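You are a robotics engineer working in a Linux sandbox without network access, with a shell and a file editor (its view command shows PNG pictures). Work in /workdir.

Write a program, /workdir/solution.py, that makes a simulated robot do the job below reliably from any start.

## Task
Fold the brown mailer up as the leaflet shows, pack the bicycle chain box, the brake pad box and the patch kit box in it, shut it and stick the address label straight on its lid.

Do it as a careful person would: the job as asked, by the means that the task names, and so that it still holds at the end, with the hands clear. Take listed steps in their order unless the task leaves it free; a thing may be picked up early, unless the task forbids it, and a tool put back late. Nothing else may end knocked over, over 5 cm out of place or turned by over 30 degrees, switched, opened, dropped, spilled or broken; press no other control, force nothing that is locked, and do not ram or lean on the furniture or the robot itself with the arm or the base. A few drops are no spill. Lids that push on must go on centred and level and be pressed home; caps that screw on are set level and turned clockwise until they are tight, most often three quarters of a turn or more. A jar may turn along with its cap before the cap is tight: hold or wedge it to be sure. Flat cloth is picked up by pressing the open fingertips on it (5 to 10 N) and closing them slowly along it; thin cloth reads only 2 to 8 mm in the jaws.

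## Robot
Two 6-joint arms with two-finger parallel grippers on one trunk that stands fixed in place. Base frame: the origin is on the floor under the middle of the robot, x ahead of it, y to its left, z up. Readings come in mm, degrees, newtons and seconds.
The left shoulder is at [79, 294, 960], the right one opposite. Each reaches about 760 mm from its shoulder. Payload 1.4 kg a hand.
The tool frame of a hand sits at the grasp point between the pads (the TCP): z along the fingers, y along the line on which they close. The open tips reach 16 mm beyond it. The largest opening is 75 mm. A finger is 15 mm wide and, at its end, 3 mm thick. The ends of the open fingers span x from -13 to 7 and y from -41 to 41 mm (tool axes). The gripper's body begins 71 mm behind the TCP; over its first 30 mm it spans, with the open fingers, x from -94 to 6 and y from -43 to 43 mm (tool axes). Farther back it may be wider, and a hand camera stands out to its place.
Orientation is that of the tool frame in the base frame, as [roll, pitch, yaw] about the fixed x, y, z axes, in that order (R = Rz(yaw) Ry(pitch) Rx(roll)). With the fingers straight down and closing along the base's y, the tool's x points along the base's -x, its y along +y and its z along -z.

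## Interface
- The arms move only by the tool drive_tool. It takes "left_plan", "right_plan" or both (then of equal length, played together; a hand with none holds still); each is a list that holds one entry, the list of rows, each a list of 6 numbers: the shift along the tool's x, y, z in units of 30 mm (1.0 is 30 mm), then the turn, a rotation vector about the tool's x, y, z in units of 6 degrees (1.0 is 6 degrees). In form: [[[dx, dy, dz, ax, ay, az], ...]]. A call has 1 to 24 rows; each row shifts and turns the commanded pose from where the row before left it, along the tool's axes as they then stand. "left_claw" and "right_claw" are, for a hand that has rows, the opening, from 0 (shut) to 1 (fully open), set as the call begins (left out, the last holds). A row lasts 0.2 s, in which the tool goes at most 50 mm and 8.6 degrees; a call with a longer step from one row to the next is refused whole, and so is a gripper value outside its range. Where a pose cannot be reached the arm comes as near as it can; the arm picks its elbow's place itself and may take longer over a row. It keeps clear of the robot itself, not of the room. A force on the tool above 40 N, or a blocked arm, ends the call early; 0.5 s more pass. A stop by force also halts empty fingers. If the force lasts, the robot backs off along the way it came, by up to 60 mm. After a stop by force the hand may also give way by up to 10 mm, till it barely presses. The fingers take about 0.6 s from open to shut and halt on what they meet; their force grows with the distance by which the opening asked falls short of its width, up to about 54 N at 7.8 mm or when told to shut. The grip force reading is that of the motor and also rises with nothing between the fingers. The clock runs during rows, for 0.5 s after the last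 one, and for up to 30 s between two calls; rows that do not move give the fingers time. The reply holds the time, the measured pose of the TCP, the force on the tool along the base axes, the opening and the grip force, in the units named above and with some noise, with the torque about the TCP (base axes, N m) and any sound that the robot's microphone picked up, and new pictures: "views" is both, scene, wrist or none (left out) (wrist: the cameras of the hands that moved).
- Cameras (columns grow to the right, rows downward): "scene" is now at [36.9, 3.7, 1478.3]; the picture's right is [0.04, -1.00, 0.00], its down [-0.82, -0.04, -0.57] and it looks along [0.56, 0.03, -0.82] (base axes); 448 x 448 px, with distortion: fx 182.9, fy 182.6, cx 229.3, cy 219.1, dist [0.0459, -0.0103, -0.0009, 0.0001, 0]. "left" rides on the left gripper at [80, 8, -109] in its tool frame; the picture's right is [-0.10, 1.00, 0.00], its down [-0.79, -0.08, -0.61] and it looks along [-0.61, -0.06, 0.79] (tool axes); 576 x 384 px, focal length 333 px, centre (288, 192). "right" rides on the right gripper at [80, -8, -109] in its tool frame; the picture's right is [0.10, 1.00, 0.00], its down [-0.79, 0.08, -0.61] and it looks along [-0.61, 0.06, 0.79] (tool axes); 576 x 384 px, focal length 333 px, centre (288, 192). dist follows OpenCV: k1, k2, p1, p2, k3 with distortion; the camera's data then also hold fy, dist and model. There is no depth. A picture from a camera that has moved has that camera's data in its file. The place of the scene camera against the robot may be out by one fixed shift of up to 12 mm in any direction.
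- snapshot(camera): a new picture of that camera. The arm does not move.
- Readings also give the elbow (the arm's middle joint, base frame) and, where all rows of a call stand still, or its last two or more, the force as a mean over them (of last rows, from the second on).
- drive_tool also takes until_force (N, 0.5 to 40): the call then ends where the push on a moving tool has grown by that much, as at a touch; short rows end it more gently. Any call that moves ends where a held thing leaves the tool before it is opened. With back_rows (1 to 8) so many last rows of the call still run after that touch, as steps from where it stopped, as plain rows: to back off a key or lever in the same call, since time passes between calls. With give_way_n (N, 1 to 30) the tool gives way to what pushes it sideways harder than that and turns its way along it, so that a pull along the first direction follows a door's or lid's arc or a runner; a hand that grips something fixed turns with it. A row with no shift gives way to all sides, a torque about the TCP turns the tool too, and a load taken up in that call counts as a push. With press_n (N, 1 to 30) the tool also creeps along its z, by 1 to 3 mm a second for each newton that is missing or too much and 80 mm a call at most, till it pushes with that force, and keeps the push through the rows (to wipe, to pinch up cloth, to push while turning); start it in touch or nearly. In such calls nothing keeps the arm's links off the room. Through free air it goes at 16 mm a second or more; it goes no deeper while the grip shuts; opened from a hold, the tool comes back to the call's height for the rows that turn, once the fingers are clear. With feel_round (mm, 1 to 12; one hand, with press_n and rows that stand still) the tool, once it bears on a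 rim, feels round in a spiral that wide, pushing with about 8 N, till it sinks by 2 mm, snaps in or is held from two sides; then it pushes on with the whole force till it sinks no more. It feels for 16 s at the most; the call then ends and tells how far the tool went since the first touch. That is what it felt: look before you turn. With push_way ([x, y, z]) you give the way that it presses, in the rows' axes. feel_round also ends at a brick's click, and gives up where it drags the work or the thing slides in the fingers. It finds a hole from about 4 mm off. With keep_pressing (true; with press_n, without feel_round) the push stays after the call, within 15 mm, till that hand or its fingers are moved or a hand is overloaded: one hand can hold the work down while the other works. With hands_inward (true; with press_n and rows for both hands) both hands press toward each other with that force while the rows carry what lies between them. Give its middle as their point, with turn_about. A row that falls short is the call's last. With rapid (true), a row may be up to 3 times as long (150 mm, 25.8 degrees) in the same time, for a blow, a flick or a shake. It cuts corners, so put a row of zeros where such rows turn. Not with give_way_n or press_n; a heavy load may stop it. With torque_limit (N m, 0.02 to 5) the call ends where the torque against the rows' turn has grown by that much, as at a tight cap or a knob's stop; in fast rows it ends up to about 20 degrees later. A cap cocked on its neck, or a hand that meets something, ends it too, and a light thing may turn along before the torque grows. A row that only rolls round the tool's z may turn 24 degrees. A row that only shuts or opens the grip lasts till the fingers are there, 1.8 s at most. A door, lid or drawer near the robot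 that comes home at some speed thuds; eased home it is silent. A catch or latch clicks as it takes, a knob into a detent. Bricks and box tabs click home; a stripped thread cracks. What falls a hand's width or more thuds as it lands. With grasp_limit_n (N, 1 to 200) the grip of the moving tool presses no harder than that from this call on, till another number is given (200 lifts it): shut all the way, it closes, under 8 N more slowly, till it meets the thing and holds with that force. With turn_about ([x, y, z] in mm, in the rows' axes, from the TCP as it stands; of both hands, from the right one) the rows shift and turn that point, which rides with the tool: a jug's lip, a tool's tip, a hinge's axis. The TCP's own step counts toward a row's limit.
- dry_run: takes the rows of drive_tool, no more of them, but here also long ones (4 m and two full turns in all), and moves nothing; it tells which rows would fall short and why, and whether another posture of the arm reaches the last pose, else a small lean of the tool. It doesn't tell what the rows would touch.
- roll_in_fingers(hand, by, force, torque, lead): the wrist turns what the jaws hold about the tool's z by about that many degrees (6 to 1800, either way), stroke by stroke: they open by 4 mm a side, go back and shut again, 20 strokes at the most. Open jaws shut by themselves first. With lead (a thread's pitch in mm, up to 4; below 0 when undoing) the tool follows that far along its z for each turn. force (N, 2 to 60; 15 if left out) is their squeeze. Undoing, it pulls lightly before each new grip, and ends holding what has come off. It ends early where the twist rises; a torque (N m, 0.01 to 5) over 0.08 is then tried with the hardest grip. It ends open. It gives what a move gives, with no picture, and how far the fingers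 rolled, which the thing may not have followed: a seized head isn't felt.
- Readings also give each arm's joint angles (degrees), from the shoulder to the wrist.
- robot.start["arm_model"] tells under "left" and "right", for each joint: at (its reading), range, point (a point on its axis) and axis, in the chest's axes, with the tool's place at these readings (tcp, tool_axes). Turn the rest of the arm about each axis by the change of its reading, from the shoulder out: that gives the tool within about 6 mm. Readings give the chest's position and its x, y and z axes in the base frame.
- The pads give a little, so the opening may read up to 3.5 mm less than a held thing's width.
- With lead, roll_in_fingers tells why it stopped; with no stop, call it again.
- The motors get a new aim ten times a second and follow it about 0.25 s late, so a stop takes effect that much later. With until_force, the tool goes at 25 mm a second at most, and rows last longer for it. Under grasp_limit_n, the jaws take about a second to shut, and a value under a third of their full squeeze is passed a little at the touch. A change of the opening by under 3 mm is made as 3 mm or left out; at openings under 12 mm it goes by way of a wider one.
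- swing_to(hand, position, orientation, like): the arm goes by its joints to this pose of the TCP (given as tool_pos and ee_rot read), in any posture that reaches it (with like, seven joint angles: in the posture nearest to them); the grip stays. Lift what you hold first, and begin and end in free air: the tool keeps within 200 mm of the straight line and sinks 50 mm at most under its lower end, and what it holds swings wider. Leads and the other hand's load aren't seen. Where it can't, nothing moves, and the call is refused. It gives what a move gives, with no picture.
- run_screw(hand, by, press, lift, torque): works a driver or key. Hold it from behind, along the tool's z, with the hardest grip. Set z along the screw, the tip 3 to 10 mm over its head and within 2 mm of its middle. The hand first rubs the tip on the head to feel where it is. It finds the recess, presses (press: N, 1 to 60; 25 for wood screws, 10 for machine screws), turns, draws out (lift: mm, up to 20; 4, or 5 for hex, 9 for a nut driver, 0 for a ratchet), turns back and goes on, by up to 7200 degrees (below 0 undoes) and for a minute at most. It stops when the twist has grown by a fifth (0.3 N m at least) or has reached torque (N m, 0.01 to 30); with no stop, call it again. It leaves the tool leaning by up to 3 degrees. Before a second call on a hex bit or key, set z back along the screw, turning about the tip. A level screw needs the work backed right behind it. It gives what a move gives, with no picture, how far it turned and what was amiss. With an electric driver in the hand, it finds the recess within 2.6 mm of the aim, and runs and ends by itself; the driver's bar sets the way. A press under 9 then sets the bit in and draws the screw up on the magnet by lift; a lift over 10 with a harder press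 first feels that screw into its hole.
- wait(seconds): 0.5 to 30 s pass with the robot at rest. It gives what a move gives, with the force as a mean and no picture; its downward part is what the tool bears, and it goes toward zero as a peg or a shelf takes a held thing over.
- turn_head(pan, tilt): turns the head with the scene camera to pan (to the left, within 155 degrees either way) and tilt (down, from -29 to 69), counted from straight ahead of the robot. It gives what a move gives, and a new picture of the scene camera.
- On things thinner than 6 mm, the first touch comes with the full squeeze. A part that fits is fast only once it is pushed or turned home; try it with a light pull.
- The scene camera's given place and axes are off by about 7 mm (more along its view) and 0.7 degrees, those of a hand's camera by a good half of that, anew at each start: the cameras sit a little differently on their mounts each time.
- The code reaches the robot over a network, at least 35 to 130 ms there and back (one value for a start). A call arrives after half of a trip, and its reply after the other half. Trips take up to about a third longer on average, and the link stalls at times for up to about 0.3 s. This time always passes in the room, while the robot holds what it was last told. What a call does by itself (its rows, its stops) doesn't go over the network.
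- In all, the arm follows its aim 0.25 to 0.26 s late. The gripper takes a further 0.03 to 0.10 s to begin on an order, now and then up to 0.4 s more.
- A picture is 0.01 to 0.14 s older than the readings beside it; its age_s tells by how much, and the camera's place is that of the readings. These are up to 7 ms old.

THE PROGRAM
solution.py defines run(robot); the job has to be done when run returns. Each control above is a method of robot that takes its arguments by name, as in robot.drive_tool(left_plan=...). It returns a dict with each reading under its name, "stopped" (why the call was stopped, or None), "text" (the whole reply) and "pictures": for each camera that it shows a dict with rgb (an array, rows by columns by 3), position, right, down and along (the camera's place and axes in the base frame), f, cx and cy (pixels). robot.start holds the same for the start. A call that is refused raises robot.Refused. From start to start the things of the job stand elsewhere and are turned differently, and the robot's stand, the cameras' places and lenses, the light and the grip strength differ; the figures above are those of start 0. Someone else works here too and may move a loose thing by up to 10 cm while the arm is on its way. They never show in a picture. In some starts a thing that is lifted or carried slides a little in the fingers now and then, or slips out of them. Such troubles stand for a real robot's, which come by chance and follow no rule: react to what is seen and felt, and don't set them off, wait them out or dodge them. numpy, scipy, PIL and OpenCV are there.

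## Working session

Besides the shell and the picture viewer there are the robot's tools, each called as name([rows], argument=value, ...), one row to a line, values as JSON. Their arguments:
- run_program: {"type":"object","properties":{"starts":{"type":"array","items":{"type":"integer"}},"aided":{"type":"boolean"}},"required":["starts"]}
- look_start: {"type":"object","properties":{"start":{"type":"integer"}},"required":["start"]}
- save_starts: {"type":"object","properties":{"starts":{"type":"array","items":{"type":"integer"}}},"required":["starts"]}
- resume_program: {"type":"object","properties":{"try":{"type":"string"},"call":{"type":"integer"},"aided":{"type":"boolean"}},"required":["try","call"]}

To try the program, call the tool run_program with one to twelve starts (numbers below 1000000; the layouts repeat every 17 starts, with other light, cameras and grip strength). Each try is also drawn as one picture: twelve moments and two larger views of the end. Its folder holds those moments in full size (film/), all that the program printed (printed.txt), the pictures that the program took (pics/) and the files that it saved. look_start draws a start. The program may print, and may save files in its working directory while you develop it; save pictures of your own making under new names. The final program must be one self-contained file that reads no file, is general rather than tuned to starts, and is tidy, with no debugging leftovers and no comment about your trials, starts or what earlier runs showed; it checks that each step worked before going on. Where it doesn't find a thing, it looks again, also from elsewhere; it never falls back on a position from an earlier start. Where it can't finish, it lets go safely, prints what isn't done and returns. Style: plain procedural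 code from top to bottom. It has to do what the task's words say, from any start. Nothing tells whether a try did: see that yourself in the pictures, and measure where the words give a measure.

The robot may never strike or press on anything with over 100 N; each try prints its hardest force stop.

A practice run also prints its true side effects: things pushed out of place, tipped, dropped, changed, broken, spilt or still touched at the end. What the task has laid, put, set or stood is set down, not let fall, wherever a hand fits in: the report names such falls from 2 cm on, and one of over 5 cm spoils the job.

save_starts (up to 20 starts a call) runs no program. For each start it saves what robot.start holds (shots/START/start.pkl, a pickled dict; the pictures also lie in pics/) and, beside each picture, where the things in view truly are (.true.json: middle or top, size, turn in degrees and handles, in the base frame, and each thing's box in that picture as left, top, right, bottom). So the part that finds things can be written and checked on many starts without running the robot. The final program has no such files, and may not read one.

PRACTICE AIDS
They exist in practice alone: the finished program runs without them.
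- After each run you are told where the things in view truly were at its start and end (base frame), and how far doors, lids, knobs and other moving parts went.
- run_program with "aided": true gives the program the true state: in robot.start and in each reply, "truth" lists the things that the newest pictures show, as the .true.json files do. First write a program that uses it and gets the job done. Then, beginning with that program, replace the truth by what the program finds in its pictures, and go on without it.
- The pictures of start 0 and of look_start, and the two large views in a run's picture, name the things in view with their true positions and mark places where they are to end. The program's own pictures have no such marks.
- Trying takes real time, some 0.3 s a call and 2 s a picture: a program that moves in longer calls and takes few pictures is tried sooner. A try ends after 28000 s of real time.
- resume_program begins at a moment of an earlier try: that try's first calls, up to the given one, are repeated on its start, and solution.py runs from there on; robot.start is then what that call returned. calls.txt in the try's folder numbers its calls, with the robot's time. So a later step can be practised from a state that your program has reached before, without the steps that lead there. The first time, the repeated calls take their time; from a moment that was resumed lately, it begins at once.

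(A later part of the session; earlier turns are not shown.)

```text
truly, parts that move: brown mailer left front ear turns from 90 (shut) to 0 (open) degrees: -0 at the start, -33.7 to 137.8 on the way, 89.4 at the end; brown mailer front wall turns from 90 (shut) to 0 (open) degrees: 0 at the start, 0 to 150.1 on the way, 89.1 at the end; brown mailer right inner wall turns from 90 (shut) to 0 (open) degrees: -0 at the start, -0.1 to 106.5 on the way, 94.2 at the end; brown mailer right wall top turns from 90 (shut) to 0 (open) degrees: -0 at the start, -0 to 99 on the way, 85.1 at the end; brown mailer right front ear turns from 90 (shut) to 0 (open) degrees: -0 at the start, -33.7 to 136.1 on the way, 89.4 at the end; brown mailer left outer wall turns from 90 (shut) to 0 (open) degrees: -0 at the start, -0 to 90.4 on the way, 89.5 at the end; brown mailer right outer wall turns from 90 (shut) to 0 (open) degrees: -0 at the start, -0 to 91.1 on the way, 89.5 at the end; brown mailer left wall top turns from 90 (shut) to 0 (open) degrees: -0 at the start, -0 to 99.1 on the way, 94.1 at the end
The mailer is packed, shut and labelled.

start 829: the program ran to its end; ended at 1476 s after 904 calls; force stops 0; side effects: none; picture: runs/109_start829/film.png
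truly, at the start (base frame, mm): brown mailer middle [439.0, 161.0, 751.0], turned -124.0 degrees; bicycle chain box middle [384.0, 372.0, 760.0], turned -35.0 degrees; brown mailer inside top [443.0, 159.0, 753.0], turned -124.0 degrees; brake pad box middle [538.0, 500.0, 759.0], turned 80.0 degrees; patch kit box middle [389.0, -115.0, 760.0], turned 11.0 degrees; address label middle [532.0, -206.0, 826.0], turned -56.0 degrees; brown mailer right inner wall middle [341.0, 15.0, 751.0], turned to -0.0 degrees (shut 90.0, open 0.0); brown mailer front wall middle [376.0, 204.0, 751.0], turned to 0.0 degrees (shut 90.0, open 0.0); brown mailer right wall top middle [358.0, 39.0, 751.0], turned to -0.0 degrees (shut 90.0, open 0.0); brown mailer right outer wall middle [375.0, 65.0, 751.0], turned to -0.0 degrees (shut 90.0, open 0.0); brown mailer right front ear middle [318.0, 115.0, 751.0], turned to -0.0 degrees (shut 90.0, open 0.0); brown mailer left front ear middle [436.0, 291.0, 751.0], turned to -0.0 degrees (shut 90.0, open 0.0); brown mailer right back ear middle [443.0, 32.0, 751.0], turned to 0.0 degrees (shut 90.0, open 0.0); brown mailer left outer wall middle [504.0, 258.0, 751.0], turned to -0.0 degrees (shut 90.0, open 0.0); brown mailer left wall top middle [521.0, 284.0, 751.0], turned to -0.0 degrees (shut 90.0, open 0.0); brown mailer right lid wing middle [512.0, -3.0, 751.0], turned to 0.0 degrees (shut 90.0, open 0.0)
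truly, at the end (base frame, mm): address label middle [401.0, 44.0, 806.0], turned -104.0 degrees; brown mailer left wall top middle [426.0, 147.0, 806.0], turned to 93.4 degrees (shut 90.0, open 0.0); brown mailer left inner wall middle [425.0, 143.0, 779.0], turned to 85.8 degrees (shut 90.0, open 0.0); brown mailer front wall middle [357.0, 77.0, 779.0], turned to 89.1 degrees (shut 90.0, open 0.0); brown mailer tuck flap middle [359.0, 76.0, 778.0], turned to 88.0 degrees (shut 90.0, open 0.0); brown mailer lid middle [405.0, 65.0, 804.0], turned to 91.5 degrees (shut 90.0, open 0.0); brown mailer right wall top middle [383.0, -18.0, 807.0], turned to 85.7 degrees (shut 90.0, open 0.0); brown mailer right outer wall middle [382.0, -21.0, 779.0], turned to 89.5 degrees (shut 90.0, open 0.0); brown mailer right inner wall middle [384.0, -14.0, 780.0], turned to 93.6 degrees (shut 90.0, open 0.0); brown mailer back wall middle [451.0, 52.0, 779.0], turned to 91.3 degrees (shut 90.0, open 0.0); label feeder middle [575.0, -177.0, 787.0], turned -56.0 degrees
truly, parts that move: brown mailer right inner wall turns from 90 (shut) to 0 (open) degrees: -0 at the start, -0 to 107.2 on the way, 93.6 at the end; brown mailer front wall turns from 90 (shut) to 0 (open) degrees: 0 at the start, -1.3 to 148.4 on the way, 89.1 at the end; brown mailer right wall top turns from 90 (shut) to 0 (open) degrees: -0 at the start, -0 to 99.4 on the way, 85.7 at the end; brown mailer right outer wall turns from 90 (shut) to 0 (open) degrees: -0 at the start, -0 to 90.5 on the way, 89.5 at the end; brown mailer right front ear turns from 90 (shut) to 0 (open) degrees: -0 at the start, -27.8 to 135.3 on the way, 89.4 at the end; brown mailer left front ear turns from 90 (shut) to 0 (open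) degrees: -0 at the start, -27.8 to 137 on the way, 89.4 at the end; brown mailer right back ear turns from 90 (shut) to 0 (open) degrees: 0 at the start, -5.6 to 144.4 on the way, 89.4 at the end; brown mailer left outer wall turns from 90 (shut) to 0 (open) degrees: -0 at the start, -0 to 90.4 on the way, 89.5 at the end
The mailer is packed, shut and labelled.

start 830: the program ran to its end; ended at 1515 s after 925 calls; force stops 0; side effects: none; picture: runs/109_start830/film.png
truly, at the start (base frame, mm): brown mailer middle [391.0, 9.0, 751.0], turned -75.0 degrees; bicycle chain box middle [347.0, 275.0, 760.0], turned 164.0 degrees; brown mailer inside top [395.0, 10.0, 753.0], turned -75.0 degrees; brake pad box middle [479.0, 351.0, 759.0], turned 74.0 degrees; patch kit box middle [298.0, -409.0, 760.0], turned -71.0 degrees; address label middle [509.0, -216.0, 826.0], turned -91.0 degrees; brown mailer left front ear middle [291.0, 92.0, 751.0], turned to -0.0 degrees (shut 90.0, open 0.0); brown mailer left wall top middle [353.0, 151.0, 751.0], turned to -0.0 degrees (shut 90.0, open 0.0); brown mailer left outer wall middle [361.0, 121.0, 751.0], turned to -0.0 degrees (shut 90.0, open 0.0); brown mailer left inner wall middle [346.0, 180.0, 751.0], turned to -0.0 degrees (shut 90.0, open 0.0); brown mailer right front ear middle [346.0, -113.0, 751.0], turned to -0.0 degrees (shut 90.0, open 0.0); brown mailer left back ear middle [436.0, 131.0, 751.0], turned to 0.0 degrees (shut 90.0, open 0.0); brown mailer front wall middle [317.0, -11.0, 751.0], turned to 0.0 degrees (shut 90.0, open 0.0); brown mailer right outer wall middle [421.0, -103.0, 751.0], turned to -0.0 degrees (shut 90.0, open 0.0); brown mailer right wall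 top middle [429.0, -133.0, 751.0], turned to -0.0 degrees (shut 90.0, open 0.0); brown mailer right inner wall middle [437.0, -162.0, 751.0], turned to -0.0 degrees (shut 90.0, open 0.0)
truly, at the end (base frame, mm): address label middle [393.0, 63.0, 806.0], turned -91.0 degrees; brown mailer left wall top middle [399.0, 170.0, 806.0], turned to 94.1 degrees (shut 90.0, open 0.0); brown mailer left outer wall middle [399.0, 174.0, 779.0], turned to 89.5 degrees (shut 90.0, open 0.0); brown mailer left inner wall middle [399.0, 167.0, 779.0], turned to 85.1 degrees (shut 90.0, open 0.0); brown mailer front wall middle [346.0, 87.0, 779.0], turned to 89.1 degrees (shut 90.0, open 0.0); brown mailer tuck flap middle [349.0, 87.0, 778.0], turned to 88.0 degrees (shut 90.0, open 0.0); brown mailer lid middle [396.0, 85.0, 804.0], turned to 91.5 degrees (shut 90.0, open 0.0); brown mailer back wall middle [444.0, 83.0, 779.0], turned to 91.3 degrees (shut 90.0, open 0.0); brown mailer right wall top middle [392.0, 0.0, 807.0], turned to 86.1 degrees (shut 90.0, open 0.0); brown mailer right inner wall middle [392.0, 4.0, 780.0], turned to 93.2 degrees (shut 90.0, open 0.0); brown mailer right outer wall middle [392.0, -3.0, 779.0], turned to 89.5 degrees (shut 90.0, open 0.0); label feeder middle [562.0, -217.0, 787.0], turned -91.0 degrees; shaker hood middle [461.0, 640.0, 1065.0], turned to -0.0 degrees (shut 0.0, open 100.0); shaker carriage middle [490.0, 640.0, 971.0], slid to 0.0 (shut -12.0, open 12.0)
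truly, parts that move: brown mailer left front ear turns from 90 (shut) to 0 (open) degrees: -0 at the start, -27.5 to 138.4 on the way, 89.4 at the end; brown mailer left wall top turns from 90 (shut) to 0 (open) degrees: -0 at the start, -0 to 99.4 on the way, 94.1 at the end; brown mailer left outer wall turns from 90 (shut) to 0 (open) degrees: -0 at the start, -0.2 to 90.4 on the way, 89.5 at the end; brown mailer left inner wall turns from 90 (shut) to 0 (open) degrees: -0 at the start, -0 to 106.9 on the way, 85.1 at the end; brown mailer right front ear turns from 90 (shut) to 0 (open) degrees: -0 at the start, -27.5 to 136.2 on the way, 89.4 at the end; brown mailer left back ear turns from 90 (shut) to 0 (open) degrees: 0 at the start, -17.3 to 141.5 on the way, 89.4 at the end; brown mailer front wall turns from 90 (shut) to 0 (open) degrees: 0 at the start, -0.7 to 148 on the way, 89.1 at the end; brown mailer right outer wall turns from 90 (shut) to 0 (open) degrees: -0 at the start, -0.2 to 90.4 on the way, 89.5 at the end
The mailer is packed, shut and labelled.

start 831: the program ran to its end; ended at 1643 s after 975 calls; force stops 0; side effects: none; picture: runs/109_start831/film.png
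truly, at the start (base frame, mm): brown mailer middle [424.0, 14.0, 751.0], turned -76.0 degrees; bicycle chain box middle [395.0, 282.0, 760.0], turned -135.0 degrees; brown mailer inside top [428.0, 15.0, 753.0], turned -76.0 degrees; brake pad box middle [511.0, 257.0, 759.0], turned -126.0 degrees; patch kit box middle [389.0, -343.0, 760.0], turned 155.0 degrees; address label middle [590.0, -299.0, 826.0], turned -68.0 degrees; brown mailer left front ear middle [325.0, 99.0, 751.0], turned to -0.0 degrees (shut 90.0, open 0.0); brown mailer left outer wall middle [396.0, 127.0, 751.0], turned to -0.0 degrees (shut 90.0, open 0.0); brown mailer left wall top middle [388.0, 157.0, 751.0], turned to -0.0 degrees (shut 90.0, open 0.0); brown mailer left inner wall middle [381.0, 186.0, 751.0], turned to -0.0 degrees (shut 90.0, open 0.0); brown mailer front wall middle [350.0, -5.0, 751.0], turned to 0.0 degrees (shut 90.0, open 0.0); brown mailer right front ear middle [377.0, -107.0, 751.0], turned to -0.0 degrees (shut 90.0, open 0.0); brown mailer left back ear middle [471.0, 135.0, 751.0], turned to 0.0 degrees (shut 90.0, open 0.0); brown mailer right outer wall middle [453.0, -98.0, 751.0], turned to -0.0 degrees (shut 90.0, open 0.0); brown mailer right wall top middle [460.0, -128.0, 751.0], turned to -0.0 degrees (shut 90.0, open 0.0); brown mailer back wall middle [498.0, 33.0, 751.0], turned to -0.0 degrees (shut 90.0, open 0.0)
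truly, at the end (base frame, mm): address label middle [394.0, 8.0, 806.0], turned -92.0 degrees; brown mailer left wall top middle [395.0, 113.0, 806.0], turned to 93.2 degrees (shut 90.0, open 0.0); brown mailer left outer wall middle [395.0, 116.0, 779.0], turned to 89.5 degrees (shut 90.0, open 0.0); brown mailer left inner wall middle [395.0, 109.0, 779.0], turned to 86.1 degrees (shut 90.0, open 0.0); brown mailer right wall top middle [389.0, -57.0, 807.0], turned to 85.3 degrees (shut 90.0, open 0.0); brown mailer right outer wall middle [389.0, -61.0, 779.0], turned to 89.5 degrees (shut 90.0, open 0.0); brown mailer right inner wall middle [389.0, -53.0, 780.0], turned to 94.0 degrees (shut 90.0, open 0.0); brown mailer front wall middle [342.0, 30.0, 779.0], turned to 89.1 degrees (shut 90.0, open 0.0); brown mailer tuck flap middle [345.0, 30.0, 778.0], turned to 88.0 degrees (shut 90.0, open 0.0); brown mailer lid middle [392.0, 28.0, 804.0], turned to 91.5 degrees (shut 90.0, open 0.0); brown mailer back wall middle [440.0, 26.0, 779.0], turned to 91.3 degrees (shut 90.0, open 0.0); shaker hood middle [511.0, 590.0, 1065.0], turned to -0.0 degrees (shut 0.0, open 100.0); shaker carriage middle [540.0, 590.0, 971.0], slid to 0.0 (shut -12.0, open 12.0); label feeder middle [639.0, -280.0, 787.0], turned -67.0 degrees
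truly, parts that move: brown mailer left front ear turns from 90 (shut) to 0 (open) degrees: -0 at the start, -27.8 to 139.4 on the way, 89.4 at the end; brown mailer left outer wall turns from 90 (shut) to 0 (open) degrees: -0 at the start, -0 to 90.5 on the way, 89.5 at the end; brown mailer left wall top turns from 90 (shut) to 0 (open) degrees: -0 at the start, -0 to 96 on the way, 93.2 at the end; brown mailer left inner wall turns from 90 (shut) to 0 (open) degrees: -0 at the start, -0 to 109.1 on the way, 86.1 at the end; brown mailer front wall turns from 90 (shut) to 0 (open) degrees: 0 at the start, -4.5 to 148.5 on the way, 89.1 at the end; brown mailer right front ear turns from 90 (shut) to 0 (open) degrees: -0 at the start, -27.8 to 135.6 on the way, 89.4 at the end; brown mailer left back ear turns from 90 (shut) to 0 (open) degrees: 0 at the start, -17.8 to 144.6 on the way, 89.4 at the end; brown mailer right outer wall turns from 90 (shut) to 0 (open) degrees: -0 at the start, -0 to 90.5 on the way, 89.5 at the end
The mailer is packed, shut and labelled.

start 822: the program ran to its end; ended at 1688 s after 989 calls; force stops 0; side effects: none; picture: runs/109_start822/film.png
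truly, at the start (base frame, mm): brown mailer middle [541.0, 146.0, 751.0], turned 138.0 degrees; bicycle chain box middle [530.0, 422.0, 760.0], turned -112.0 degrees; brown mailer inside top [538.0, 143.0, 753.0], turned 138.0 degrees; brake pad box middle [626.0, 315.0, 759.0], turned -103.0 degrees; patch kit box middle [444.0, -169.0, 760.0], turned -140.0 degrees; address label middle [648.0, -226.0, 826.0], turned -87.0 degrees; brown mailer tuck flap middle [393.0, -20.0, 751.0], turned to -0.0 degrees (shut 90.0, open 0.0); brown mailer right lid wing middle [367.0, 97.0, 751.0], turned to 0.0 degrees (shut 90.0, open 0.0); brown mailer lid middle [440.0, 33.0, 751.0], turned to -0.0 degrees (shut 90.0, open 0.0); brown mailer right back ear middle [412.0, 160.0, 751.0], turned to 0.0 degrees (shut 90.0, open 0.0); brown mailer right inner wall middle [409.0, 263.0, 751.0], turned to -0.0 degrees (shut 90.0, open 0.0); brown mailer right wall top middle [431.0, 243.0, 751.0], turned to -0.0 degrees (shut 90.0, open 0.0); brown mailer left lid wing middle [512.0, -32.0, 751.0], turned to 0.0 degrees (shut 90.0, open 0.0); brown mailer right outer wall middle [454.0, 223.0, 751.0], turned to -0.0 degrees (shut 90.0, open 0.0); brown mailer back wall middle [490.0, 89.0, 751.0], turned to -0.0 degrees (shut 90.0, open 0.0); brown mailer right front ear middle [511.0, 272.0, 751.0], turned to -0.0 degrees (shut 90.0, open 0.0)
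truly, at the end (base frame, mm): address label middle [424.0, 28.0, 806.0], turned -98.0 degrees; brown mailer left wall top middle [436.0, 130.0, 806.0], turned to 93.8 degrees (shut 90.0, open 0.0); brown mailer left outer wall middle [437.0, 133.0, 779.0], turned to 89.5 degrees (shut 90.0, open 0.0); brown mailer left inner wall middle [436.0, 126.0, 779.0], turned to 85.5 degrees (shut 90.0, open 0.0); brown mailer front wall middle [376.0, 52.0, 779.0], turned to 89.1 degrees (shut 90.0, open 0.0); brown mailer tuck flap middle [379.0, 52.0, 778.0], turned to 88.0 degrees (shut 90.0, open 0.0); brown mailer right wall top middle [413.0, -39.0, 807.0], turned to 85.5 degrees (shut 90.0, open 0.0); brown mailer lid middle [425.0, 45.0, 804.0], turned to 91.5 degrees (shut 90.0, open 0.0); brown mailer right outer wall middle [413.0, -42.0, 779.0], turned to 89.5 degrees (shut 90.0, open 0.0); brown mailer right inner wall middle [414.0, -35.0, 780.0], turned to 93.7 degrees (shut 90.0, open 0.0); brown mailer back wall middle [473.0, 39.0, 779.0], turned to 91.3 degrees (shut 90.0, open 0.0)
truly, parts that move: brown mailer tuck flap turns from 90 (shut) to 0 (open) degrees: -0 at the start, -0 to 113.8 on the way, 88 at the end; brown mailer right lid wing turns from 90 (shut) to 0 (open) degrees: 0 at the start, 0 to 167.1 on the way, 94.6 at the end; brown mailer lid turns from 90 (shut) to 0 (open) degrees: -0 at the start, -3.1 to 91.5 on the way, 91.5 at the end; brown mailer right back ear turns from 90 (shut) to 0 (open) degrees: 0 at the start, -5 to 141.9 on the way, 89.4 at the end; brown mailer right inner wall turns from 90 (shut) to 0 (open) degrees: -0 at the start, -0.1 to 105.7 on the way, 93.7 at the end; brown mailer right wall top turns from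 90 (shut) to 0 (open) degrees: -0 at the start, -0 to 99.4 on the way, 85.5 at the end; brown mailer left lid wing turns from 90 (shut) to 0 (open) degrees: 0 at the start, -7 to 165.6 on the way, 92.7 at the end; brown mailer right outer wall turns from 90 (shut) to 0 (open) degrees: -0 at the start, -0.1 to 90.4 on the way, 89.5 at the end
The mailer is packed, shut and labelled.

start 819: the program ran to its end; ended at 1678 s after 984 calls; force stops 0; side effects: none; picture: runs/109_start819/film.png
truly, at the start (base frame, mm): brown mailer middle [450.0, 140.0, 751.0], turned -102.0 degrees; bicycle chain box middle [445.0, 431.0, 760.0], turned 139.0 degrees; brown mailer inside top [454.0, 139.0, 753.0], turned -102.0 degrees; brake pad box middle [559.0, 384.0, 759.0], turned -171.0 degrees; patch kit box middle [432.0, -236.0, 760.0], turned 15.0 degrees; address label middle [669.0, -158.0, 826.0], turned -82.0 degrees; brown mailer left front ear middle [399.0, 260.0, 751.0], turned to -0.0 degrees (shut 90.0, open 0.0); brown mailer front wall middle [376.0, 156.0, 751.0], turned to 0.0 degrees (shut 90.0, open 0.0); brown mailer left outer wall middle [474.0, 254.0, 751.0], turned to -0.0 degrees (shut 90.0, open 0.0); brown mailer left wall top middle [481.0, 284.0, 751.0], turned to -0.0 degrees (shut 90.0, open 0.0); brown mailer left inner wall middle [487.0, 313.0, 751.0], turned to -0.0 degrees (shut 90.0, open 0.0); brown mailer right front ear middle [354.0, 52.0, 751.0], turned to -0.0 degrees (shut 90.0, open 0.0); brown mailer left back ear middle [546.0, 228.0, 751.0], turned to 0.0 degrees (shut 90.0, open 0.0); brown mailer back wall middle [525.0, 124.0, 751.0], turned to -0.0 degrees (shut 90.0, open 0.0); brown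 mailer right outer wall middle [426.0, 27.0, 751.0], turned to -0.0 degrees (shut 90.0, open 0.0); brown mailer right wall top middle [419.0, -3.0, 751.0], turned to -0.0 degrees (shut 90.0, open 0.0)
truly, at the end (base frame, mm): address label middle [408.0, 34.0, 806.0], turned -99.0 degrees; brown mailer left wall top middle [426.0, 134.0, 806.0], turned to 93.4 degrees (shut 90.0, open 0.0); brown mailer left outer wall middle [427.0, 137.0, 779.0], turned to 89.5 degrees (shut 90.0, open 0.0); brown mailer left inner wall middle [426.0, 130.0, 779.0], turned to 85.8 degrees (shut 90.0, open 0.0); brown mailer front wall middle [362.0, 60.0, 779.0], turned to 89.1 degrees (shut 90.0, open 0.0); brown mailer tuck flap middle [365.0, 59.0, 778.0], turned to 88.0 degrees (shut 90.0, open 0.0); brown mailer lid middle [411.0, 50.0, 804.0], turned to 91.5 degrees (shut 90.0, open 0.0); brown mailer right wall top middle [394.0, -33.0, 807.0], turned to 84.8 degrees (shut 90.0, open 0.0); brown mailer right outer wall middle [394.0, -37.0, 779.0], turned to 89.5 degrees (shut 90.0, open 0.0); brown mailer right inner wall middle [395.0, -30.0, 780.0], turned to 94.4 degrees (shut 90.0, open 0.0); brown mailer back wall middle [458.0, 41.0, 779.0], turned to 91.3 degrees (shut 90.0, open 0.0)
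truly, parts that move: brown mailer left front ear turns from 90 (shut) to 0 (open) degrees: -0 at the start, -27.9 to 141 on the way, 89.4 at the end; brown mailer front wall turns from 90 (shut) to 0 (open) degrees: 0 at the start, -0.1 to 148.6 on the way, 89.1 at the end; brown mailer left outer wall turns from 90 (shut) to 0 (open) degrees: -0 at the start, -0 to 90.4 on the way, 89.5 at the end; brown mailer left wall top turns from 90 (shut) to 0 (open) degrees: -0 at the start, -1.2 to 99.5 on the way, 93.4 at the end; brown mailer left inner wall turns from 90 (shut) to 0 (open) degrees: -0 at the start, -0 to 108 on the way, 85.8 at the end; brown mailer right front ear turns from 90 (shut) to 0 (open) degrees: -0 at the start, -27.9 to 137.7 on the way, 89.4 at the end; brown mailer left back ear turns from 90 (shut) to 0 (open) degrees: 0 at the start, -17.1 to 147.4 on the way, 89.4 at the end; brown mailer back wall turns from 90 (shut) to 0 (open) degrees: -0 at the start, -0 to 142.5 on the way, 91.3 at the end
Trouble while packing the patch kit box: the arm was stopped: stopped in row 4 (right hand): the held thing left the tool; the commanded pose is now the measured one
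The mailer is packed, shut and labelled.

start 825: the program ran to its end; ended at 1662 s after 999 calls; force stops 1, the hardest at 40 N; side effects: none; picture: runs/109_start825/film.png
truly, at the start (base frame, mm): brown mailer middle [490.0, 159.0, 751.0], turned -114.0 degrees; bicycle chain box middle [536.0, 423.0, 760.0], turned 92.0 degrees; brown mailer inside top [494.0, 157.0, 753.0], turned -114.0 degrees; brake pad box middle [377.0, 361.0, 759.0], turned -174.0 degrees; patch kit box middle [438.0, -170.0, 760.0], turned -178.0 degrees; address label middle [536.0, -156.0, 826.0], turned -124.0 degrees; brown mailer right inner wall middle [418.0, -3.0, 751.0], turned to -0.0 degrees (shut 90.0, open 0.0); brown mailer right front ear middle [378.0, 93.0, 751.0], turned to -0.0 degrees (shut 90.0, open 0.0); brown mailer right wall top middle [430.0, 25.0, 751.0], turned to -0.0 degrees (shut 90.0, open 0.0); brown mailer right outer wall middle [443.0, 53.0, 751.0], turned to -0.0 degrees (shut 90.0, open 0.0); brown mailer front wall middle [421.0, 190.0, 751.0], turned to 0.0 degrees (shut 90.0, open 0.0); brown mailer left front ear middle [465.0, 286.0, 751.0], turned to -0.0 degrees (shut 90.0, open 0.0); brown mailer right back ear middle [515.0, 31.0, 751.0], turned to 0.0 degrees (shut 90.0, open 0.0); brown mailer left outer wall middle [538.0, 264.0, 751.0], turned to -0.0 degrees (shut 90.0, open 0.0); brown mailer left wall top middle [550.0, 293.0, 751.0], turned to -0.0 degrees (shut 90.0, open 0.0); brown mailer left inner wall middle [563.0, 320.0, 751.0], turned to -0.0 degrees (shut 90.0, open 0.0)
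truly, at the end (base frame, mm): address label middle [416.0, 56.0, 806.0], turned -92.0 degrees; brown mailer left wall top middle [418.0, 161.0, 806.0], turned to 93.5 degrees (shut 90.0, open 0.0); brown mailer left outer wall middle [418.0, 164.0, 779.0], turned to 89.5 degrees (shut 90.0, open 0.0); brown mailer left inner wall middle [418.0, 157.0, 779.0], turned to 85.8 degrees (shut 90.0, open 0.0); brown mailer front wall middle [366.0, 77.0, 779.0], turned to 89.1 degrees (shut 90.0, open 0.0); brown mailer tuck flap middle [369.0, 77.0, 778.0], turned to 88.0 degrees (shut 90.0, open 0.0); brown mailer lid middle [415.0, 76.0, 804.0], turned to 91.5 degrees (shut 90.0, open 0.0); brown mailer back wall middle [463.0, 74.0, 779.0], turned to 91.3 degrees (shut 90.0, open 0.0); brown mailer right wall top middle [412.0, -10.0, 807.0], turned to 85.6 degrees (shut 90.0, open 0.0); brown mailer right outer wall middle [412.0, -13.0, 779.0], turned to 89.5 degrees (shut 90.0, open 0.0); brown mailer right inner wall middle [412.0, -6.0, 780.0], turned to 93.6 degrees (shut 90.0, open 0.0); label feeder middle [579.0, -185.0, 787.0], turned -124.0 degrees
truly, parts that move: brown mailer right inner wall turns from 90 (shut) to 0 (open) degrees: -0 at the start, -0.1 to 108.4 on the way, 93.6 at the end; brown mailer right front ear turns from 90 (shut) to 0 (open) degrees: -0 at the start, -25.9 to 137 on the way, 89.4 at the end; brown mailer right wall top turns from 90 (shut) to 0 (open) degrees: -0 at the start, -0 to 99.5 on the way, 85.6 at the end; brown mailer right outer wall turns from 90 (shut) to 0 (open) degrees: -0 at the start, -0 to 90.7 on the way, 89.5 at the end; brown mailer front wall turns from 90 (shut) to 0 (open) degrees: 0 at the start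, 0 to 147.5 on the way, 89.1 at the end; brown mailer left front ear turns from 90 (shut) to 0 (open) degrees: -0 at the start, -25.9 to 135.8 on the way, 89.4 at the end; brown mailer right back ear turns from 90 (shut) to 0 (open) degrees: 0 at the start, -4.7 to 145.3 on the way, 89.4 at the end; brown mailer left outer wall turns from 90 (shut) to 0 (open) degrees: -0 at the start, -0 to 90.4 on the way, 89.5 at the end
Trouble while moving the brake pad box aside: the brake pad box is not between the fingers
Trouble while folding the right side wall: the arm was stopped: stopped in row 10 (left hand): the force on the tool passed its limit at 40 N (the readings are from after the stop); the commanded pose is now the measured one
The mailer is packed, shut and labelled.

start 827: the program ran to its end; ended at 1526 s after 941 calls; force stops 0; side effects: post patches on the floor; post patches was dropped, not set down; picture: runs/109_start827/film.png
truly, at the start (base frame, mm): brown mailer middle [390.0, 61.0, 751.0], turned -80.0 degrees; bicycle chain box middle [605.0, 243.0, 760.0], turned 168.0 degrees; brown mailer inside top [394.0, 62.0, 753.0], turned -80.0 degrees; brake pad box middle [434.0, 372.0, 759.0], turned 129.0 degrees; patch kit box middle [333.0, -180.0, 760.0], turned 99.0 degrees; address label middle [600.0, -177.0, 826.0], turned -57.0 degrees; brown mailer left inner wall middle [359.0, 235.0, 751.0], turned to -0.0 degrees (shut 90.0, open 0.0); brown mailer left wall top middle [364.0, 206.0, 751.0], turned to -0.0 degrees (shut 90.0, open 0.0); brown mailer left outer wall middle [370.0, 176.0, 751.0], turned to -0.0 degrees (shut 90.0, open 0.0); brown mailer left front ear middle [298.0, 153.0, 751.0],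 turned to -0.0 degrees (shut 90.0, open 0.0); brown mailer left back ear middle [445.0, 179.0, 751.0], turned to 0.0 degrees (shut 90.0, open 0.0); brown mailer right front ear middle [335.0, -56.0, 751.0], turned to -0.0 degrees (shut 90.0, open 0.0); brown mailer front wall middle [315.0, 48.0, 751.0], turned to 0.0 degrees (shut 90.0, open 0.0); brown mailer left lid wing middle [522.0, 184.0, 751.0], turned to 0.0 degrees (shut 90.0, open 0.0); brown mailer back wall middle [466.0, 75.0, 751.0], turned to -0.0 degrees (shut 90.0, open 0.0); brown mailer right outer wall middle [411.0, -53.0, 751.0], turned to -0.0 degrees (shut 90.0, open 0.0)
truly, at the end (base frame, mm): brown mailer middle [393.0, 72.0, 751.0], turned -93.0 degrees; bicycle chain box middle [405.0, 75.0, 763.0], turned 88.0 degrees; brown mailer inside top [397.0, 71.0, 753.0], turned -93.0 degrees; brake pad box middle [382.0, 101.0, 782.0], turned -2.0 degrees; patch kit box middle [255.0, -233.0, 10.0], turned -121.0 degrees; address label middle [600.0, -177.0, 826.0], turned -57.0 degrees; brown mailer left wall top middle [398.0, 157.0, 807.0], turned to 85.3 degrees (shut 90.0, open 0.0); brown mailer left lid wing middle [449.0, 165.0, 854.0], turned to -0.6 degrees (shut 90.0, open 0.0); brown mailer left outer wall middle [398.0, 160.0, 779.0], turned to 89.5 degrees (shut 90.0, open 0.0); brown mailer left inner wall middle [397.0, 153.0, 780.0], turned to 93.9 degrees (shut 90.0, open 0.0); brown mailer front wall middle [343.0, 75.0, 779.0], turned to 89.4 degrees (shut 90.0, open 0.0); brown mailer tuck flap middle [444.0, 69.0, 925.0], turned to 0.0 degrees (shut 90.0, open 0.0); brown mailer lid middle [443.0, 69.0, 854.0], turned to -0.4 degrees (shut 90.0, open 0.0); brown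 mailer back wall middle [442.0, 69.0, 779.0], turned to 89.4 degrees (shut 90.0, open 0.0); brown mailer right lid wing middle [437.0, -28.0, 854.0], turned to 0.1 degrees (shut 90.0, open 0.0); brown mailer right wall top middle [388.0, -13.0, 807.0], turned to 85.2 degrees (shut 90.0, open 0.0)
truly, parts that move: brown mailer left inner wall turns from 90 (shut) to 0 (open) degrees: -0 at the start, -0 to 108.2 on the way, 93.9 at the end; brown mailer left wall top turns from 90 (shut) to 0 (open) degrees: -0 at the start, -0 to 98.9 on the way, 85.3 at the end; brown mailer left outer wall turns from 90 (shut) to 0 (open) degrees: -0 at the start, -0 to 90.5 on the way, 89.5 at the end; brown mailer left front ear turns from 90 (shut) to 0 (open) degrees: -0 at the start, -27.8 to 139 on the way, 89.4 at the end; brown mailer left back ear turns from 90 (shut) to 0 (open) degrees: 0 at the start, -18.8 to 142.3 on the way, 89.4 at the end; brown mailer right front ear turns from 90 (shut) to 0 (open) degrees: -0 at the start, -27.8 to 136.5 on the way, 89.4 at the end; brown mailer front wall turns from 90 (shut) to 0 (open) degrees: 0 at the start, -5.2 to 148.4 on the way, 89.4 at the end; brown mailer left lid wing turns from 90 (shut) to 0 (open) degrees: 0 at the start, -6.2 to 5.3 on the way, -0.6 at the end
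Trouble while packing the brake pad box: the arm was stopped: stopped in row 14 (left hand): the held thing left the tool; the commanded pose is now the measured one
Trouble while packing the patch kit box: an arm fell short of its pose
Trouble while packing the patch kit box: not found: patch kit box
Trouble while packing the patch kit box: not found: patch kit box
Trouble while packing the patch kit box: not found: patch kit box
Trouble while packing the patch kit box: not found: patch kit box
Trouble while packing the patch kit box: not found: patch kit box
Trouble while packing the patch kit box: not found: patch kit box
Trouble while packing the patch kit box: not found: patch kit box
Trouble while packing the patch kit box: not found: patch kit box
Stopping: packing the patch kit box did not succeed
Not done: the patch kit box is not packed; the lid is not shut; the label is not stuck on

start 832: the program ran to its end; ended at 1491 s after 913 calls; force stops 0; side effects: none; picture: runs/109_start832/film.png
truly, at the start (base frame, mm): brown mailer middle [437.0, 65.0, 751.0], turned -80.0 degrees; bicycle chain box middle [420.0, 349.0, 760.0], turned 0.0 degrees; brown mailer inside top [441.0, 66.0, 753.0], turned -80.0 degrees; brake pad box middle [551.0, 368.0, 759.0], turned -85.0 degrees; patch kit box middle [367.0, -165.0, 760.0], turned -62.0 degrees; address label middle [537.0, -157.0, 826.0], turned -111.0 degrees; brown mailer left front ear middle [345.0, 157.0, 751.0], turned to -0.0 degrees (shut 90.0, open 0.0); brown mailer left inner wall middle [407.0, 239.0, 751.0], turned to -0.0 degrees (shut 90.0, open 0.0); brown mailer left wall top middle [412.0, 210.0, 751.0], turned to -0.0 degrees (shut 90.0, open 0.0);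 brown mailer left outer wall middle [418.0, 179.0, 751.0], turned to -0.0 degrees (shut 90.0, open 0.0); brown mailer left back ear middle [493.0, 182.0, 751.0], turned to 0.0 degrees (shut 90.0, open 0.0); brown mailer front wall middle [362.0, 52.0, 751.0], turned to 0.0 degrees (shut 90.0, open 0.0); brown mailer back wall middle [512.0, 78.0, 751.0], turned to -0.0 degrees (shut 90.0, open 0.0); brown mailer left lid wing middle [570.0, 186.0, 751.0], turned to 0.0 degrees (shut 90.0, open 0.0); brown mailer right front ear middle [380.0, -52.0, 751.0], turned to -0.0 degrees (shut 90.0, open 0.0); brown mailer lid middle [586.0, 90.0, 751.0], turned to -0.0 degrees (shut 90.0, open 0.0)
truly, at the end (base frame, mm): address label middle [412.0, 52.0, 806.0], turned -96.0 degrees; brown mailer left wall top middle [419.0, 158.0, 806.0], turned to 93.8 degrees (shut 90.0, open 0.0); brown mailer left outer wall middle [419.0, 161.0, 779.0], turned to 89.5 degrees (shut 90.0, open 0.0); brown mailer left inner wall middle [418.0, 154.0, 779.0], turned to 85.5 degrees (shut 90.0, open 0.0); brown mailer front wall middle [361.0, 78.0, 779.0], turned to 89.1 degrees (shut 90.0, open 0.0); brown mailer tuck flap middle [364.0, 77.0, 778.0], turned to 88.0 degrees (shut 90.0, open 0.0); brown mailer lid middle [411.0, 73.0, 804.0], turned to 91.5 degrees (shut 90.0, open 0.0); brown mailer right wall top middle [402.0, -12.0, 807.0], turned to 84.2 degrees (shut 90.0, open 0.0); brown mailer back wall middle [458.0, 68.0, 779.0], turned to 91.3 degrees (shut 90.0, open 0.0); brown mailer right outer wall middle [402.0, -15.0, 779.0], turned to 89.5 degrees (shut 90.0, open 0.0); brown mailer right inner wall middle [402.0, -8.0, 780.0], turned to 95.0 degrees (shut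 90.0, open 0.0); label feeder middle [585.0, -176.0, 787.0], turned -111.0 degrees
truly, parts that move: brown mailer left front ear turns from 90 (shut) to 0 (open) degrees: -0 at the start, -29 to 136.5 on the way, 89.4 at the end; brown mailer left inner wall turns from 90 (shut) to 0 (open) degrees: -0 at the start, -0 to 101.8 on the way, 85.5 at the end; brown mailer left wall top turns from 90 (shut) to 0 (open) degrees: -0 at the start, -0 to 97.5 on the way, 93.8 at the end; brown mailer left outer wall turns from 90 (shut) to 0 (open) degrees: -0 at the start, -0 to 90.4 on the way, 89.5 at the end; brown mailer left back ear turns from 90 (shut) to 0 (open) degrees: 0 at the start, -18.3 to 140.9 on the way, 89.4 at the end; brown mailer front wall turns from 90 (shut) to 0 (open) degrees: 0 at the start, -0.2 to 148.9 on the way, 89.1 at the end; brown mailer back wall turns from 90 (shut) to 0 (open) degrees: -0 at the start, -0 to 143.3 on the way, 91.3 at the end; brown mailer left lid wing turns from 90 (shut) to 0 (open) degrees: 0 at the start, -4.4 to 167 on the way, 93.8 at the end
Trouble while moving the bicycle chain box aside: the bicycle chain box is not where it was seen
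The mailer is packed, shut and labelled.

start 816: the program ran to its end; ended at 1513 s after 881 calls; force stops 0; side effects: none; picture: runs/109_start816/film.png
truly, at the start (base frame, mm): brown mailer middle [489.0, -9.0, 751.0], turned -64.0 degrees; bicycle chain box middle [526.0, 278.0, 760.0], turned 155.0 degrees; brown mailer inside top [493.0, -7.0, 753.0], turned -64.0 degrees; brake pad box middle [481.0, 412.0, 759.0], turned -81.0 degrees; patch kit box middle [412.0, -264.0, 760.0], turned -2.0 degrees; address label middle [525.0, -269.0, 826.0], turned -106.0 degrees; brown mailer front wall middle [421.0, -42.0, 751.0], turned to 0.0 degrees (shut 90.0, open 0.0); brown mailer right front ear middle [468.0, -137.0, 751.0], turned to -0.0 degrees (shut 90.0, open 0.0); brown mailer left front ear middle [375.0, 54.0, 751.0], turned to -0.0 degrees (shut 90.0, open 0.0); paint shaker start button middle [483.0, 620.0, 910.0], slid to -0.0 (shut 0.0, open 3.0); brown mailer right outer wall middle [540.0, -113.0, 751.0], turned to -0.0 degrees (shut 90.0, open 0.0); brown mailer left outer wall middle [438.0, 96.0, 751.0], turned to -0.0 degrees (shut 90.0, open 0.0); brown mailer right wall top middle [554.0, -141.0, 751.0], turned to -0.0 degrees (shut 90.0, open 0.0); brown mailer left wall top middle [425.0, 123.0, 751.0], turned to -0.0 degrees (shut 90.0, open 0.0); brown mailer right inner wall middle [567.0, -168.0, 751.0], turned to -0.0 degrees (shut 90.0, open 0.0); brown mailer left inner wall middle [412.0, 150.0, 751.0], turned to -0.0 degrees (shut 90.0, open 0.0)
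truly, at the end (base frame, mm): address label middle [420.0, 51.0, 806.0], turned -85.0 degrees; brown mailer left wall top middle [412.0, 156.0, 806.0], turned to 94.1 degrees (shut 90.0, open 0.0); brown mailer left outer wall middle [411.0, 159.0, 779.0], turned to 89.5 degrees (shut 90.0, open 0.0); brown mailer left inner wall middle [412.0, 152.0, 779.0], turned to 85.1 degrees (shut 90.0, open 0.0); brown mailer front wall middle [370.0, 66.0, 779.0], turned to 89.1 degrees (shut 90.0, open 0.0); brown mailer tuck flap middle [373.0, 67.0, 778.0], turned to 88.0 degrees (shut 90.0, open 0.0); brown mailer lid middle [419.0, 71.0, 804.0], turned to 91.5 degrees (shut 90.0, open 0.0); brown mailer back wall middle [467.0, 75.0, 779.0], turned to 91.3 degrees (shut 90.0, open 0.0); brown mailer right wall top middle [426.0, -14.0, 806.0], turned to 89.7 degrees (shut 90.0, open 0.0); label feeder middle [576.0, -283.0, 787.0], turned -105.0 degrees; brown mailer right outer wall middle [427.0, -17.0, 779.0], turned to 89.5 degrees (shut 90.0, open 0.0); brown mailer right inner wall middle [426.0, -10.0, 780.0], turned to 89.6 degrees (shut 90.0, open 0.0)
truly, parts that move: brown mailer front wall turns from 90 (shut) to 0 (open) degrees: 0 at the start, -8.3 to 148 on the way, 89.1 at the end; brown mailer right front ear turns from 90 (shut) to 0 (open) degrees: -0 at the start, -27.4 to 136.5 on the way, 89.4 at the end; brown mailer left front ear turns from 90 (shut) to 0 (open) degrees: -0 at the start, -27.4 to 140 on the way, 89.4 at the end; paint shaker start button slides from 0 (shut) to 3 (open) mm: -0 at the start, -0 to -0 on the way, -0 at the end; brown mailer right outer wall turns from 90 (shut) to 0 (open) degrees: -0 at the start, -0 to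 91.1 on the way, 89.5 at the end; brown mailer left outer wall turns from 90 (shut) to 0 (open) degrees: -0 at the start, -0.2 to 90.4 on the way, 89.5 at the end; brown mailer right wall top turns from 90 (shut) to 0 (open) degrees: -0 at the start, -0 to 99 on the way, 89.7 at the end; brown mailer left wall top turns from 90 (shut) to 0 (open) degrees: -0 at the start, -0 to 99.4 on the way, 94.1 at the end
The mailer is packed, shut and labelled.
```

```bash
cd /workdir; grep -n "STEP\|TROUBLE" runs/109_start817/out.txt | cut -d: -f2- | cut -c1-70 | tr '\n' ';' | cut -c1-2200; echo; awk '/STEP taking the label/{f=1} f' runs/109_start817/out.txt | head -40 | cut -c1-170
```

```text
55 STEP moving the bicycle chain box aside ;76 STEP moving the brake pad box aside ;97 STEP raising the front and back walls ;189 STEP folding the back wall ;211 STEP folding the front wall ;242 STEP folding the right ears ;280 STEP folding the left ears ;317 STEP folding the right side wall ;425 STEP folding the left side wall ;519 STEP packing the bicycle chain box ;549 STEP packing the brake pad box ;580 STEP packing the patch kit box ;600 STEP packing the patch kit box ;627 STEP folding the right wing ;676 STEP folding the left wing ;745 STEP bending the tuck flap ;787 STEP shutting the lid ;865 STEP taking the label ;876 TROUBLE the arm was stopped: stopped in row 1 (right hand): the fo;888 STEP taking the label ;932 TROUBLE the label could not be measured ;941 STEP taking the label ;985 TROUBLE the label could not be measured ;994 STEP taking the label ;1038 TROUBLE the label could not be measured ;1047 STEP taking the label ;1091 TROUBLE the label could not be measured ;1100 STEP taking the label ;1144 TROUBLE the label could not be measured ;1153 STEP taking the label ;

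865 STEP taking the label 
867 look at label [ 412.9 -375. 89.2] 0.97 
867 pitch 46 8.2 
872 @ready r [444. -21. 75.] [-0. 0. 0.] w36 
876 !! at 50 N (the readings are from after the stop); the commanded pose is now the measured one
876 TROUBLE the arm was stopped: stopped in row 1 (right hand): the force on the tool passed its limit at 50 N (the readings are from after the stop); the commanded pose 
888 look 0.97 at [406.  68. -93.] fw=89 bw=90 l=96 tf=85 lfe=90 lbe=90 llw=106 low=89 lwt=87 liw=91 rfe=90 rbe=90 rlw=102 row=89 rwt=87 riw=91
888 STEP taking the label 
890 look at label [ 482.8 -428.5 89.7] 0.42 
892 look at label [ 373.8 -464.1 0.5] 0.29 
928 look at label [ 250. -439.8 0.3] 0.52 
930 look at label [ 251.3 -414.3 91.2] 0.46 
932 look at label [ 243.2 -448.1 0.3] 0.56 
932 TROUBLE the label could not be measured 
941 look 0.97 at [406.  68. -93.] fw=89 bw=90 l=96 tf=85 lfe=90 lbe=90 llw=106 low=89 lwt=87 liw=91 rfe=90 rbe=90 rlw=102 row=89 rwt=87 riw=91
941 STEP taking the label 
943 look at label [ 237.1 -428.2 90.5] 0.52 
945 look at label [ 243.6 -458.6 0.5] 0.55 
981 look at label [ 250.4 -440.5 -0.1] 0.53 
983 look at label [ 251.5 -414.8 91.1] 0.46 
985 look at label [ 240.8 -335. -1.6] 0.49 
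985 TROUBLE the label could not be measured 
994 look 0.97 at [406.  68. -93.] fw=89 bw=90 l=96 tf=85 lfe=90 lbe=90 llw=106 low=89 lwt=87 liw=91 rfe=90 rbe=90 rlw=102 row=89 rwt=87 riw=91
994 STEP taking the label 
996 look at label [ 249.1 -440.1 0.3] 0.55 
998 look at label [ 237.5 -459.5 -0.1] 0.54 
1034 look at label [ 249.5 -440. 0.2] 0.52 
1036 look at label [ 379.9 -331.4 176.3] 0.43 
1038 look at label [ 243.1 -448.1 0.4] 0.55 
1038 TROUBLE the label could not be measured 
1047 look 0.98 at [406.  68. -93.] fw=89 bw=90 l=96 tf=85 lfe=90 lbe=90 llw=106 low=89 lwt=87 liw=91 rfe=90 rbe=90 rlw=102 row=89 rwt=87 riw=91
1047 STEP taking the label 
1049 look at label [ 236.6 -428.3 90.3] 0.52 
1051 look at label [ 242.9 -458.8 0.6] 0.56 
1087 look at label [ 249.7 -439.7 0.4] 0.52 
1089 look at label [ 251.5 -413.9 91.1] 0.45 
1091 look at label [ 241.1 -335.2 -2. ] 0.49 
1091 TROUBLE the label could not be measured 
1100 look 0.98 at [406.  68. -93.] fw=89 bw=90 l=96 tf=85 lfe=90 lbe=90 llw=106 low=89 lwt=87 liw=91 rfe=90 rbe=90 rlw=102 row=89 rwt=87 riw=91
1100 STEP taking the label 
```

```bash
cd /workdir; awk '/STEP packing the brake/{f=1} f' runs/109_start827/out.txt | head -48 | cut -c1-200; grep -h "rock" runs/109_start*/out.txt | wc -l; for d in runs/109_start*; do echo $(basename $d) $(grep "@@rock" $d/out.txt | tail -3 | cut -d' ' -f4- | tr '\n' '|'); done
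```

```text
554 STEP packing the brake pad box 
556 look at brake pad box [429.4 420. 0.2] 0.86 
558 look at brake pad box [ 431.2 420.1 -180.2] 0.76 
564 picked brake pad box 41.0 [2.3 1.4 2.4] 
566 !! w 14 (left hand): the held thing left the tool; the commanded pose is now the measured one
566 TROUBLE the arm was stopped: stopped in row 14 (left hand): the held thing left the tool; the commanded pose is now the measured one 
576 look 0.96 at [395.  77. -93.] fw=89 bw=89 lfe=90 lbe=90 low=89 lwt=87 liw=91 rfe=89 rbe=89 row=89 rwt=87 riw=91
576 STEP packing the brake pad box 
578 extent brake pad box 665 [-48. -40.] [-8. 24.] 
578 STEP packing the patch kit box 
580 look at patch kit box [ 357.2 -281.8 180.7] 0.68 
582 look at patch kit box [ 347.3 -281.1 -181.4] 0.83 
588 picked patch kit box 37.0 [-0.5 0.5 1.8] 
589 route right [0 3 16 9 1] -53.4 
590 !! an: row 16 (row 16: the arm would meet the robot's body; short by 12.0 mm and 1.0 degrees)
590 TROUBLE an arm fell short of its pose 
593 resync right [ 87.2 138.5 9.1] 
596 !! heard: thud
605 look 0.97 at [395.  78. -93.] fw=89 bw=89 lfe=90 lbe=90 low=89 lwt=87 liw=91 rfe=89 rbe=90 row=89 rwt=87 riw=91
605 STEP packing the patch kit box 
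629 route left [0 5 1] 1.8 
641 TROUBLE not found: patch kit box 
647 look 0.96 at [395.  77. -93.] fw=89 bw=89 lfe=90 lbe=90 low=89 lwt=87 liw=91 rfe=89 rbe=90 row=89 rwt=87 riw=91
647 STEP packing the patch kit box 
671 route left [0 5 1] 1.8 
683 TROUBLE not found: patch kit box 
689 look 0.96 at [395.  77. -93.] fw=89 bw=89 lfe=90 lbe=90 low=89 lwt=87 liw=91 rfe=89 rbe=90 row=89 rwt=87 riw=91
689 STEP packing the patch kit box 
713 route left [0 5 1] 1.7 
725 TROUBLE not found: patch kit box 
731 look 0.96 at [395.  77. -93.] fw=89 bw=89 lfe=90 lbe=90 low=89 lwt=87 liw=91 rfe=89 rbe=90 row=89 rwt=87 riw=91
731 STEP packing the patch kit box 
755 route left [0 5 1] 1.8 
767 TROUBLE not found: patch kit box 
773 look 0.96 at [395.  77. -93.] fw=89 bw=89 lfe=90 lbe=90 low=89 lwt=87 liw=91 rfe=89 rbe=90 row=89 rwt=87 riw=91
773 STEP packing the patch kit box 
797 route left [0 5 1] 1.8 
809 TROUBLE not found: patch kit box 
815 look 0.96 at [395.  77. -93.] fw=89 bw=89 lfe=90 lbe=90 low=89 lwt=87 liw=91 rfe=89 rbe=90 row=89 rwt=87 riw=91
815 STEP packing the patch kit box 
839 route left [0 5 1] 1.9 
851 TROUBLE not found: patch kit box 
857 look 0.95 at [395.  77. -93.] fw=89 bw=89 lfe=90 lbe=90 low=89 lwt=87 liw=91 rfe=89 rbe=90 row=89 rwt=87 riw=91
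857 STEP packing the patch kit box 
881 route left [0 5 1] 1.8 
893 TROUBLE not found: patch kit box 
899 look 0.96 at [395.  77. -93.] fw=89 bw=89 lfe=90 lbe=90 low=89 lwt=87 liw=91 rfe=89 rbe=90 row=89 rwt=87 riw=91
899 STEP packing the patch kit box 
120
109_start721 [355. 61. 81.] [-1. -4. 8.] w0 1.2 3.3 54.4 |[393. 71. 113.] [-1. 1. 1.] w0 -1.2 45.2 46.7 |[365. 80. 109.] [ 1. -0. 2.] w0 0 32.6 26.9 |
109_start816 [350. 57. 77.] [ 0. -1. 3.] w0 -0.90 3.0 31.8 |[325. 90. 120.] [ 0. -0. 2.] w0 1.1 57.6 68.1 |[348. 72. 102.] [ 1. 1. -2.] w0 0 28.5 27.3 |
109_start817
109_start819 [160. 278. 81.] [-2. -0. 5.] w1 1.2 5.9 85.4 |[191. 298. 118.] [ 0. -1. 4.] w0 -1.2 51.3 72.5 |[163. 294. 116.] [-0. -0. 0.] w0 0 41.5 45.6 |
109_start821 [237. 165. 81.] [-2. -1. 4.] w2 1.5 7.5 75.8 |[276. 179. 117.] [1. 1. 1.] w0 -1.5 51.8 69.2 |[243. 180. 113.] [0. 0. 0.] w0 0 38.3 38.1 |
109_start822 [244. 240. 81.] [-1. -1. 4.] w1 1.2 4.9 80.3 |[278. 253. 113.] [ 1. -1. 2.] w0 -1.2 47.1 66.8 |[248. 253. 115.] [-0. 1. -0.] w0 0 39.2 42.3 |
109_start825 [220. 115. 81.] [-1. -2. 5.] w0 -0.90 2.3 35.3 |[189. 139. 118.] [ 0. -0. 0.] w0 1.1 55.0 64.1 |[216. 121. 106.] [-1. 1. -1.] w0 0 27.6 25.3 |
109_start827
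109_start829 [248. 183. 80.] [2. 3. 2.] w0 -0.90 4.3 78.7 |[228. 173. 88.] [-1. -0. 1.] w0 1.1 20.1 32.4 |[240. 196. 112.] [-0. 1. -2.] w0 0 38.6 38.1 |
109_start830 [301. 109. 79.] [ 1. -2. 6.] w1 -0.90 2.1 36.6 |[269. 129. 124.] [-0. 0. 1.] w0 1.1 58.5 65.3 |[297. 120. 105.] [-1. -0. -1.] w0 0 29.8 30.4 |
109_start831 [328. 197. 79.] [-2. -0. 6.] w0 1.1 2.7 38.5 |[356. 227. 140.] [ 0. -2. 2.] w0 -1.1 74.0 93.2 |[333. 215. 116.] [-0. 1. -1.] w0 0 43.2 42.2 |
109_start832 [211. 133. 80.] [-2. 2. 5.] w1 1.2 3.9 78.4 |[240. 125. 99.] [-0. 0. -0.] w0 -1.2 33.8 42.4 |[209. 140. 98.] [ 1. -1. 1.] w0 0 22.0 25.7 |
```

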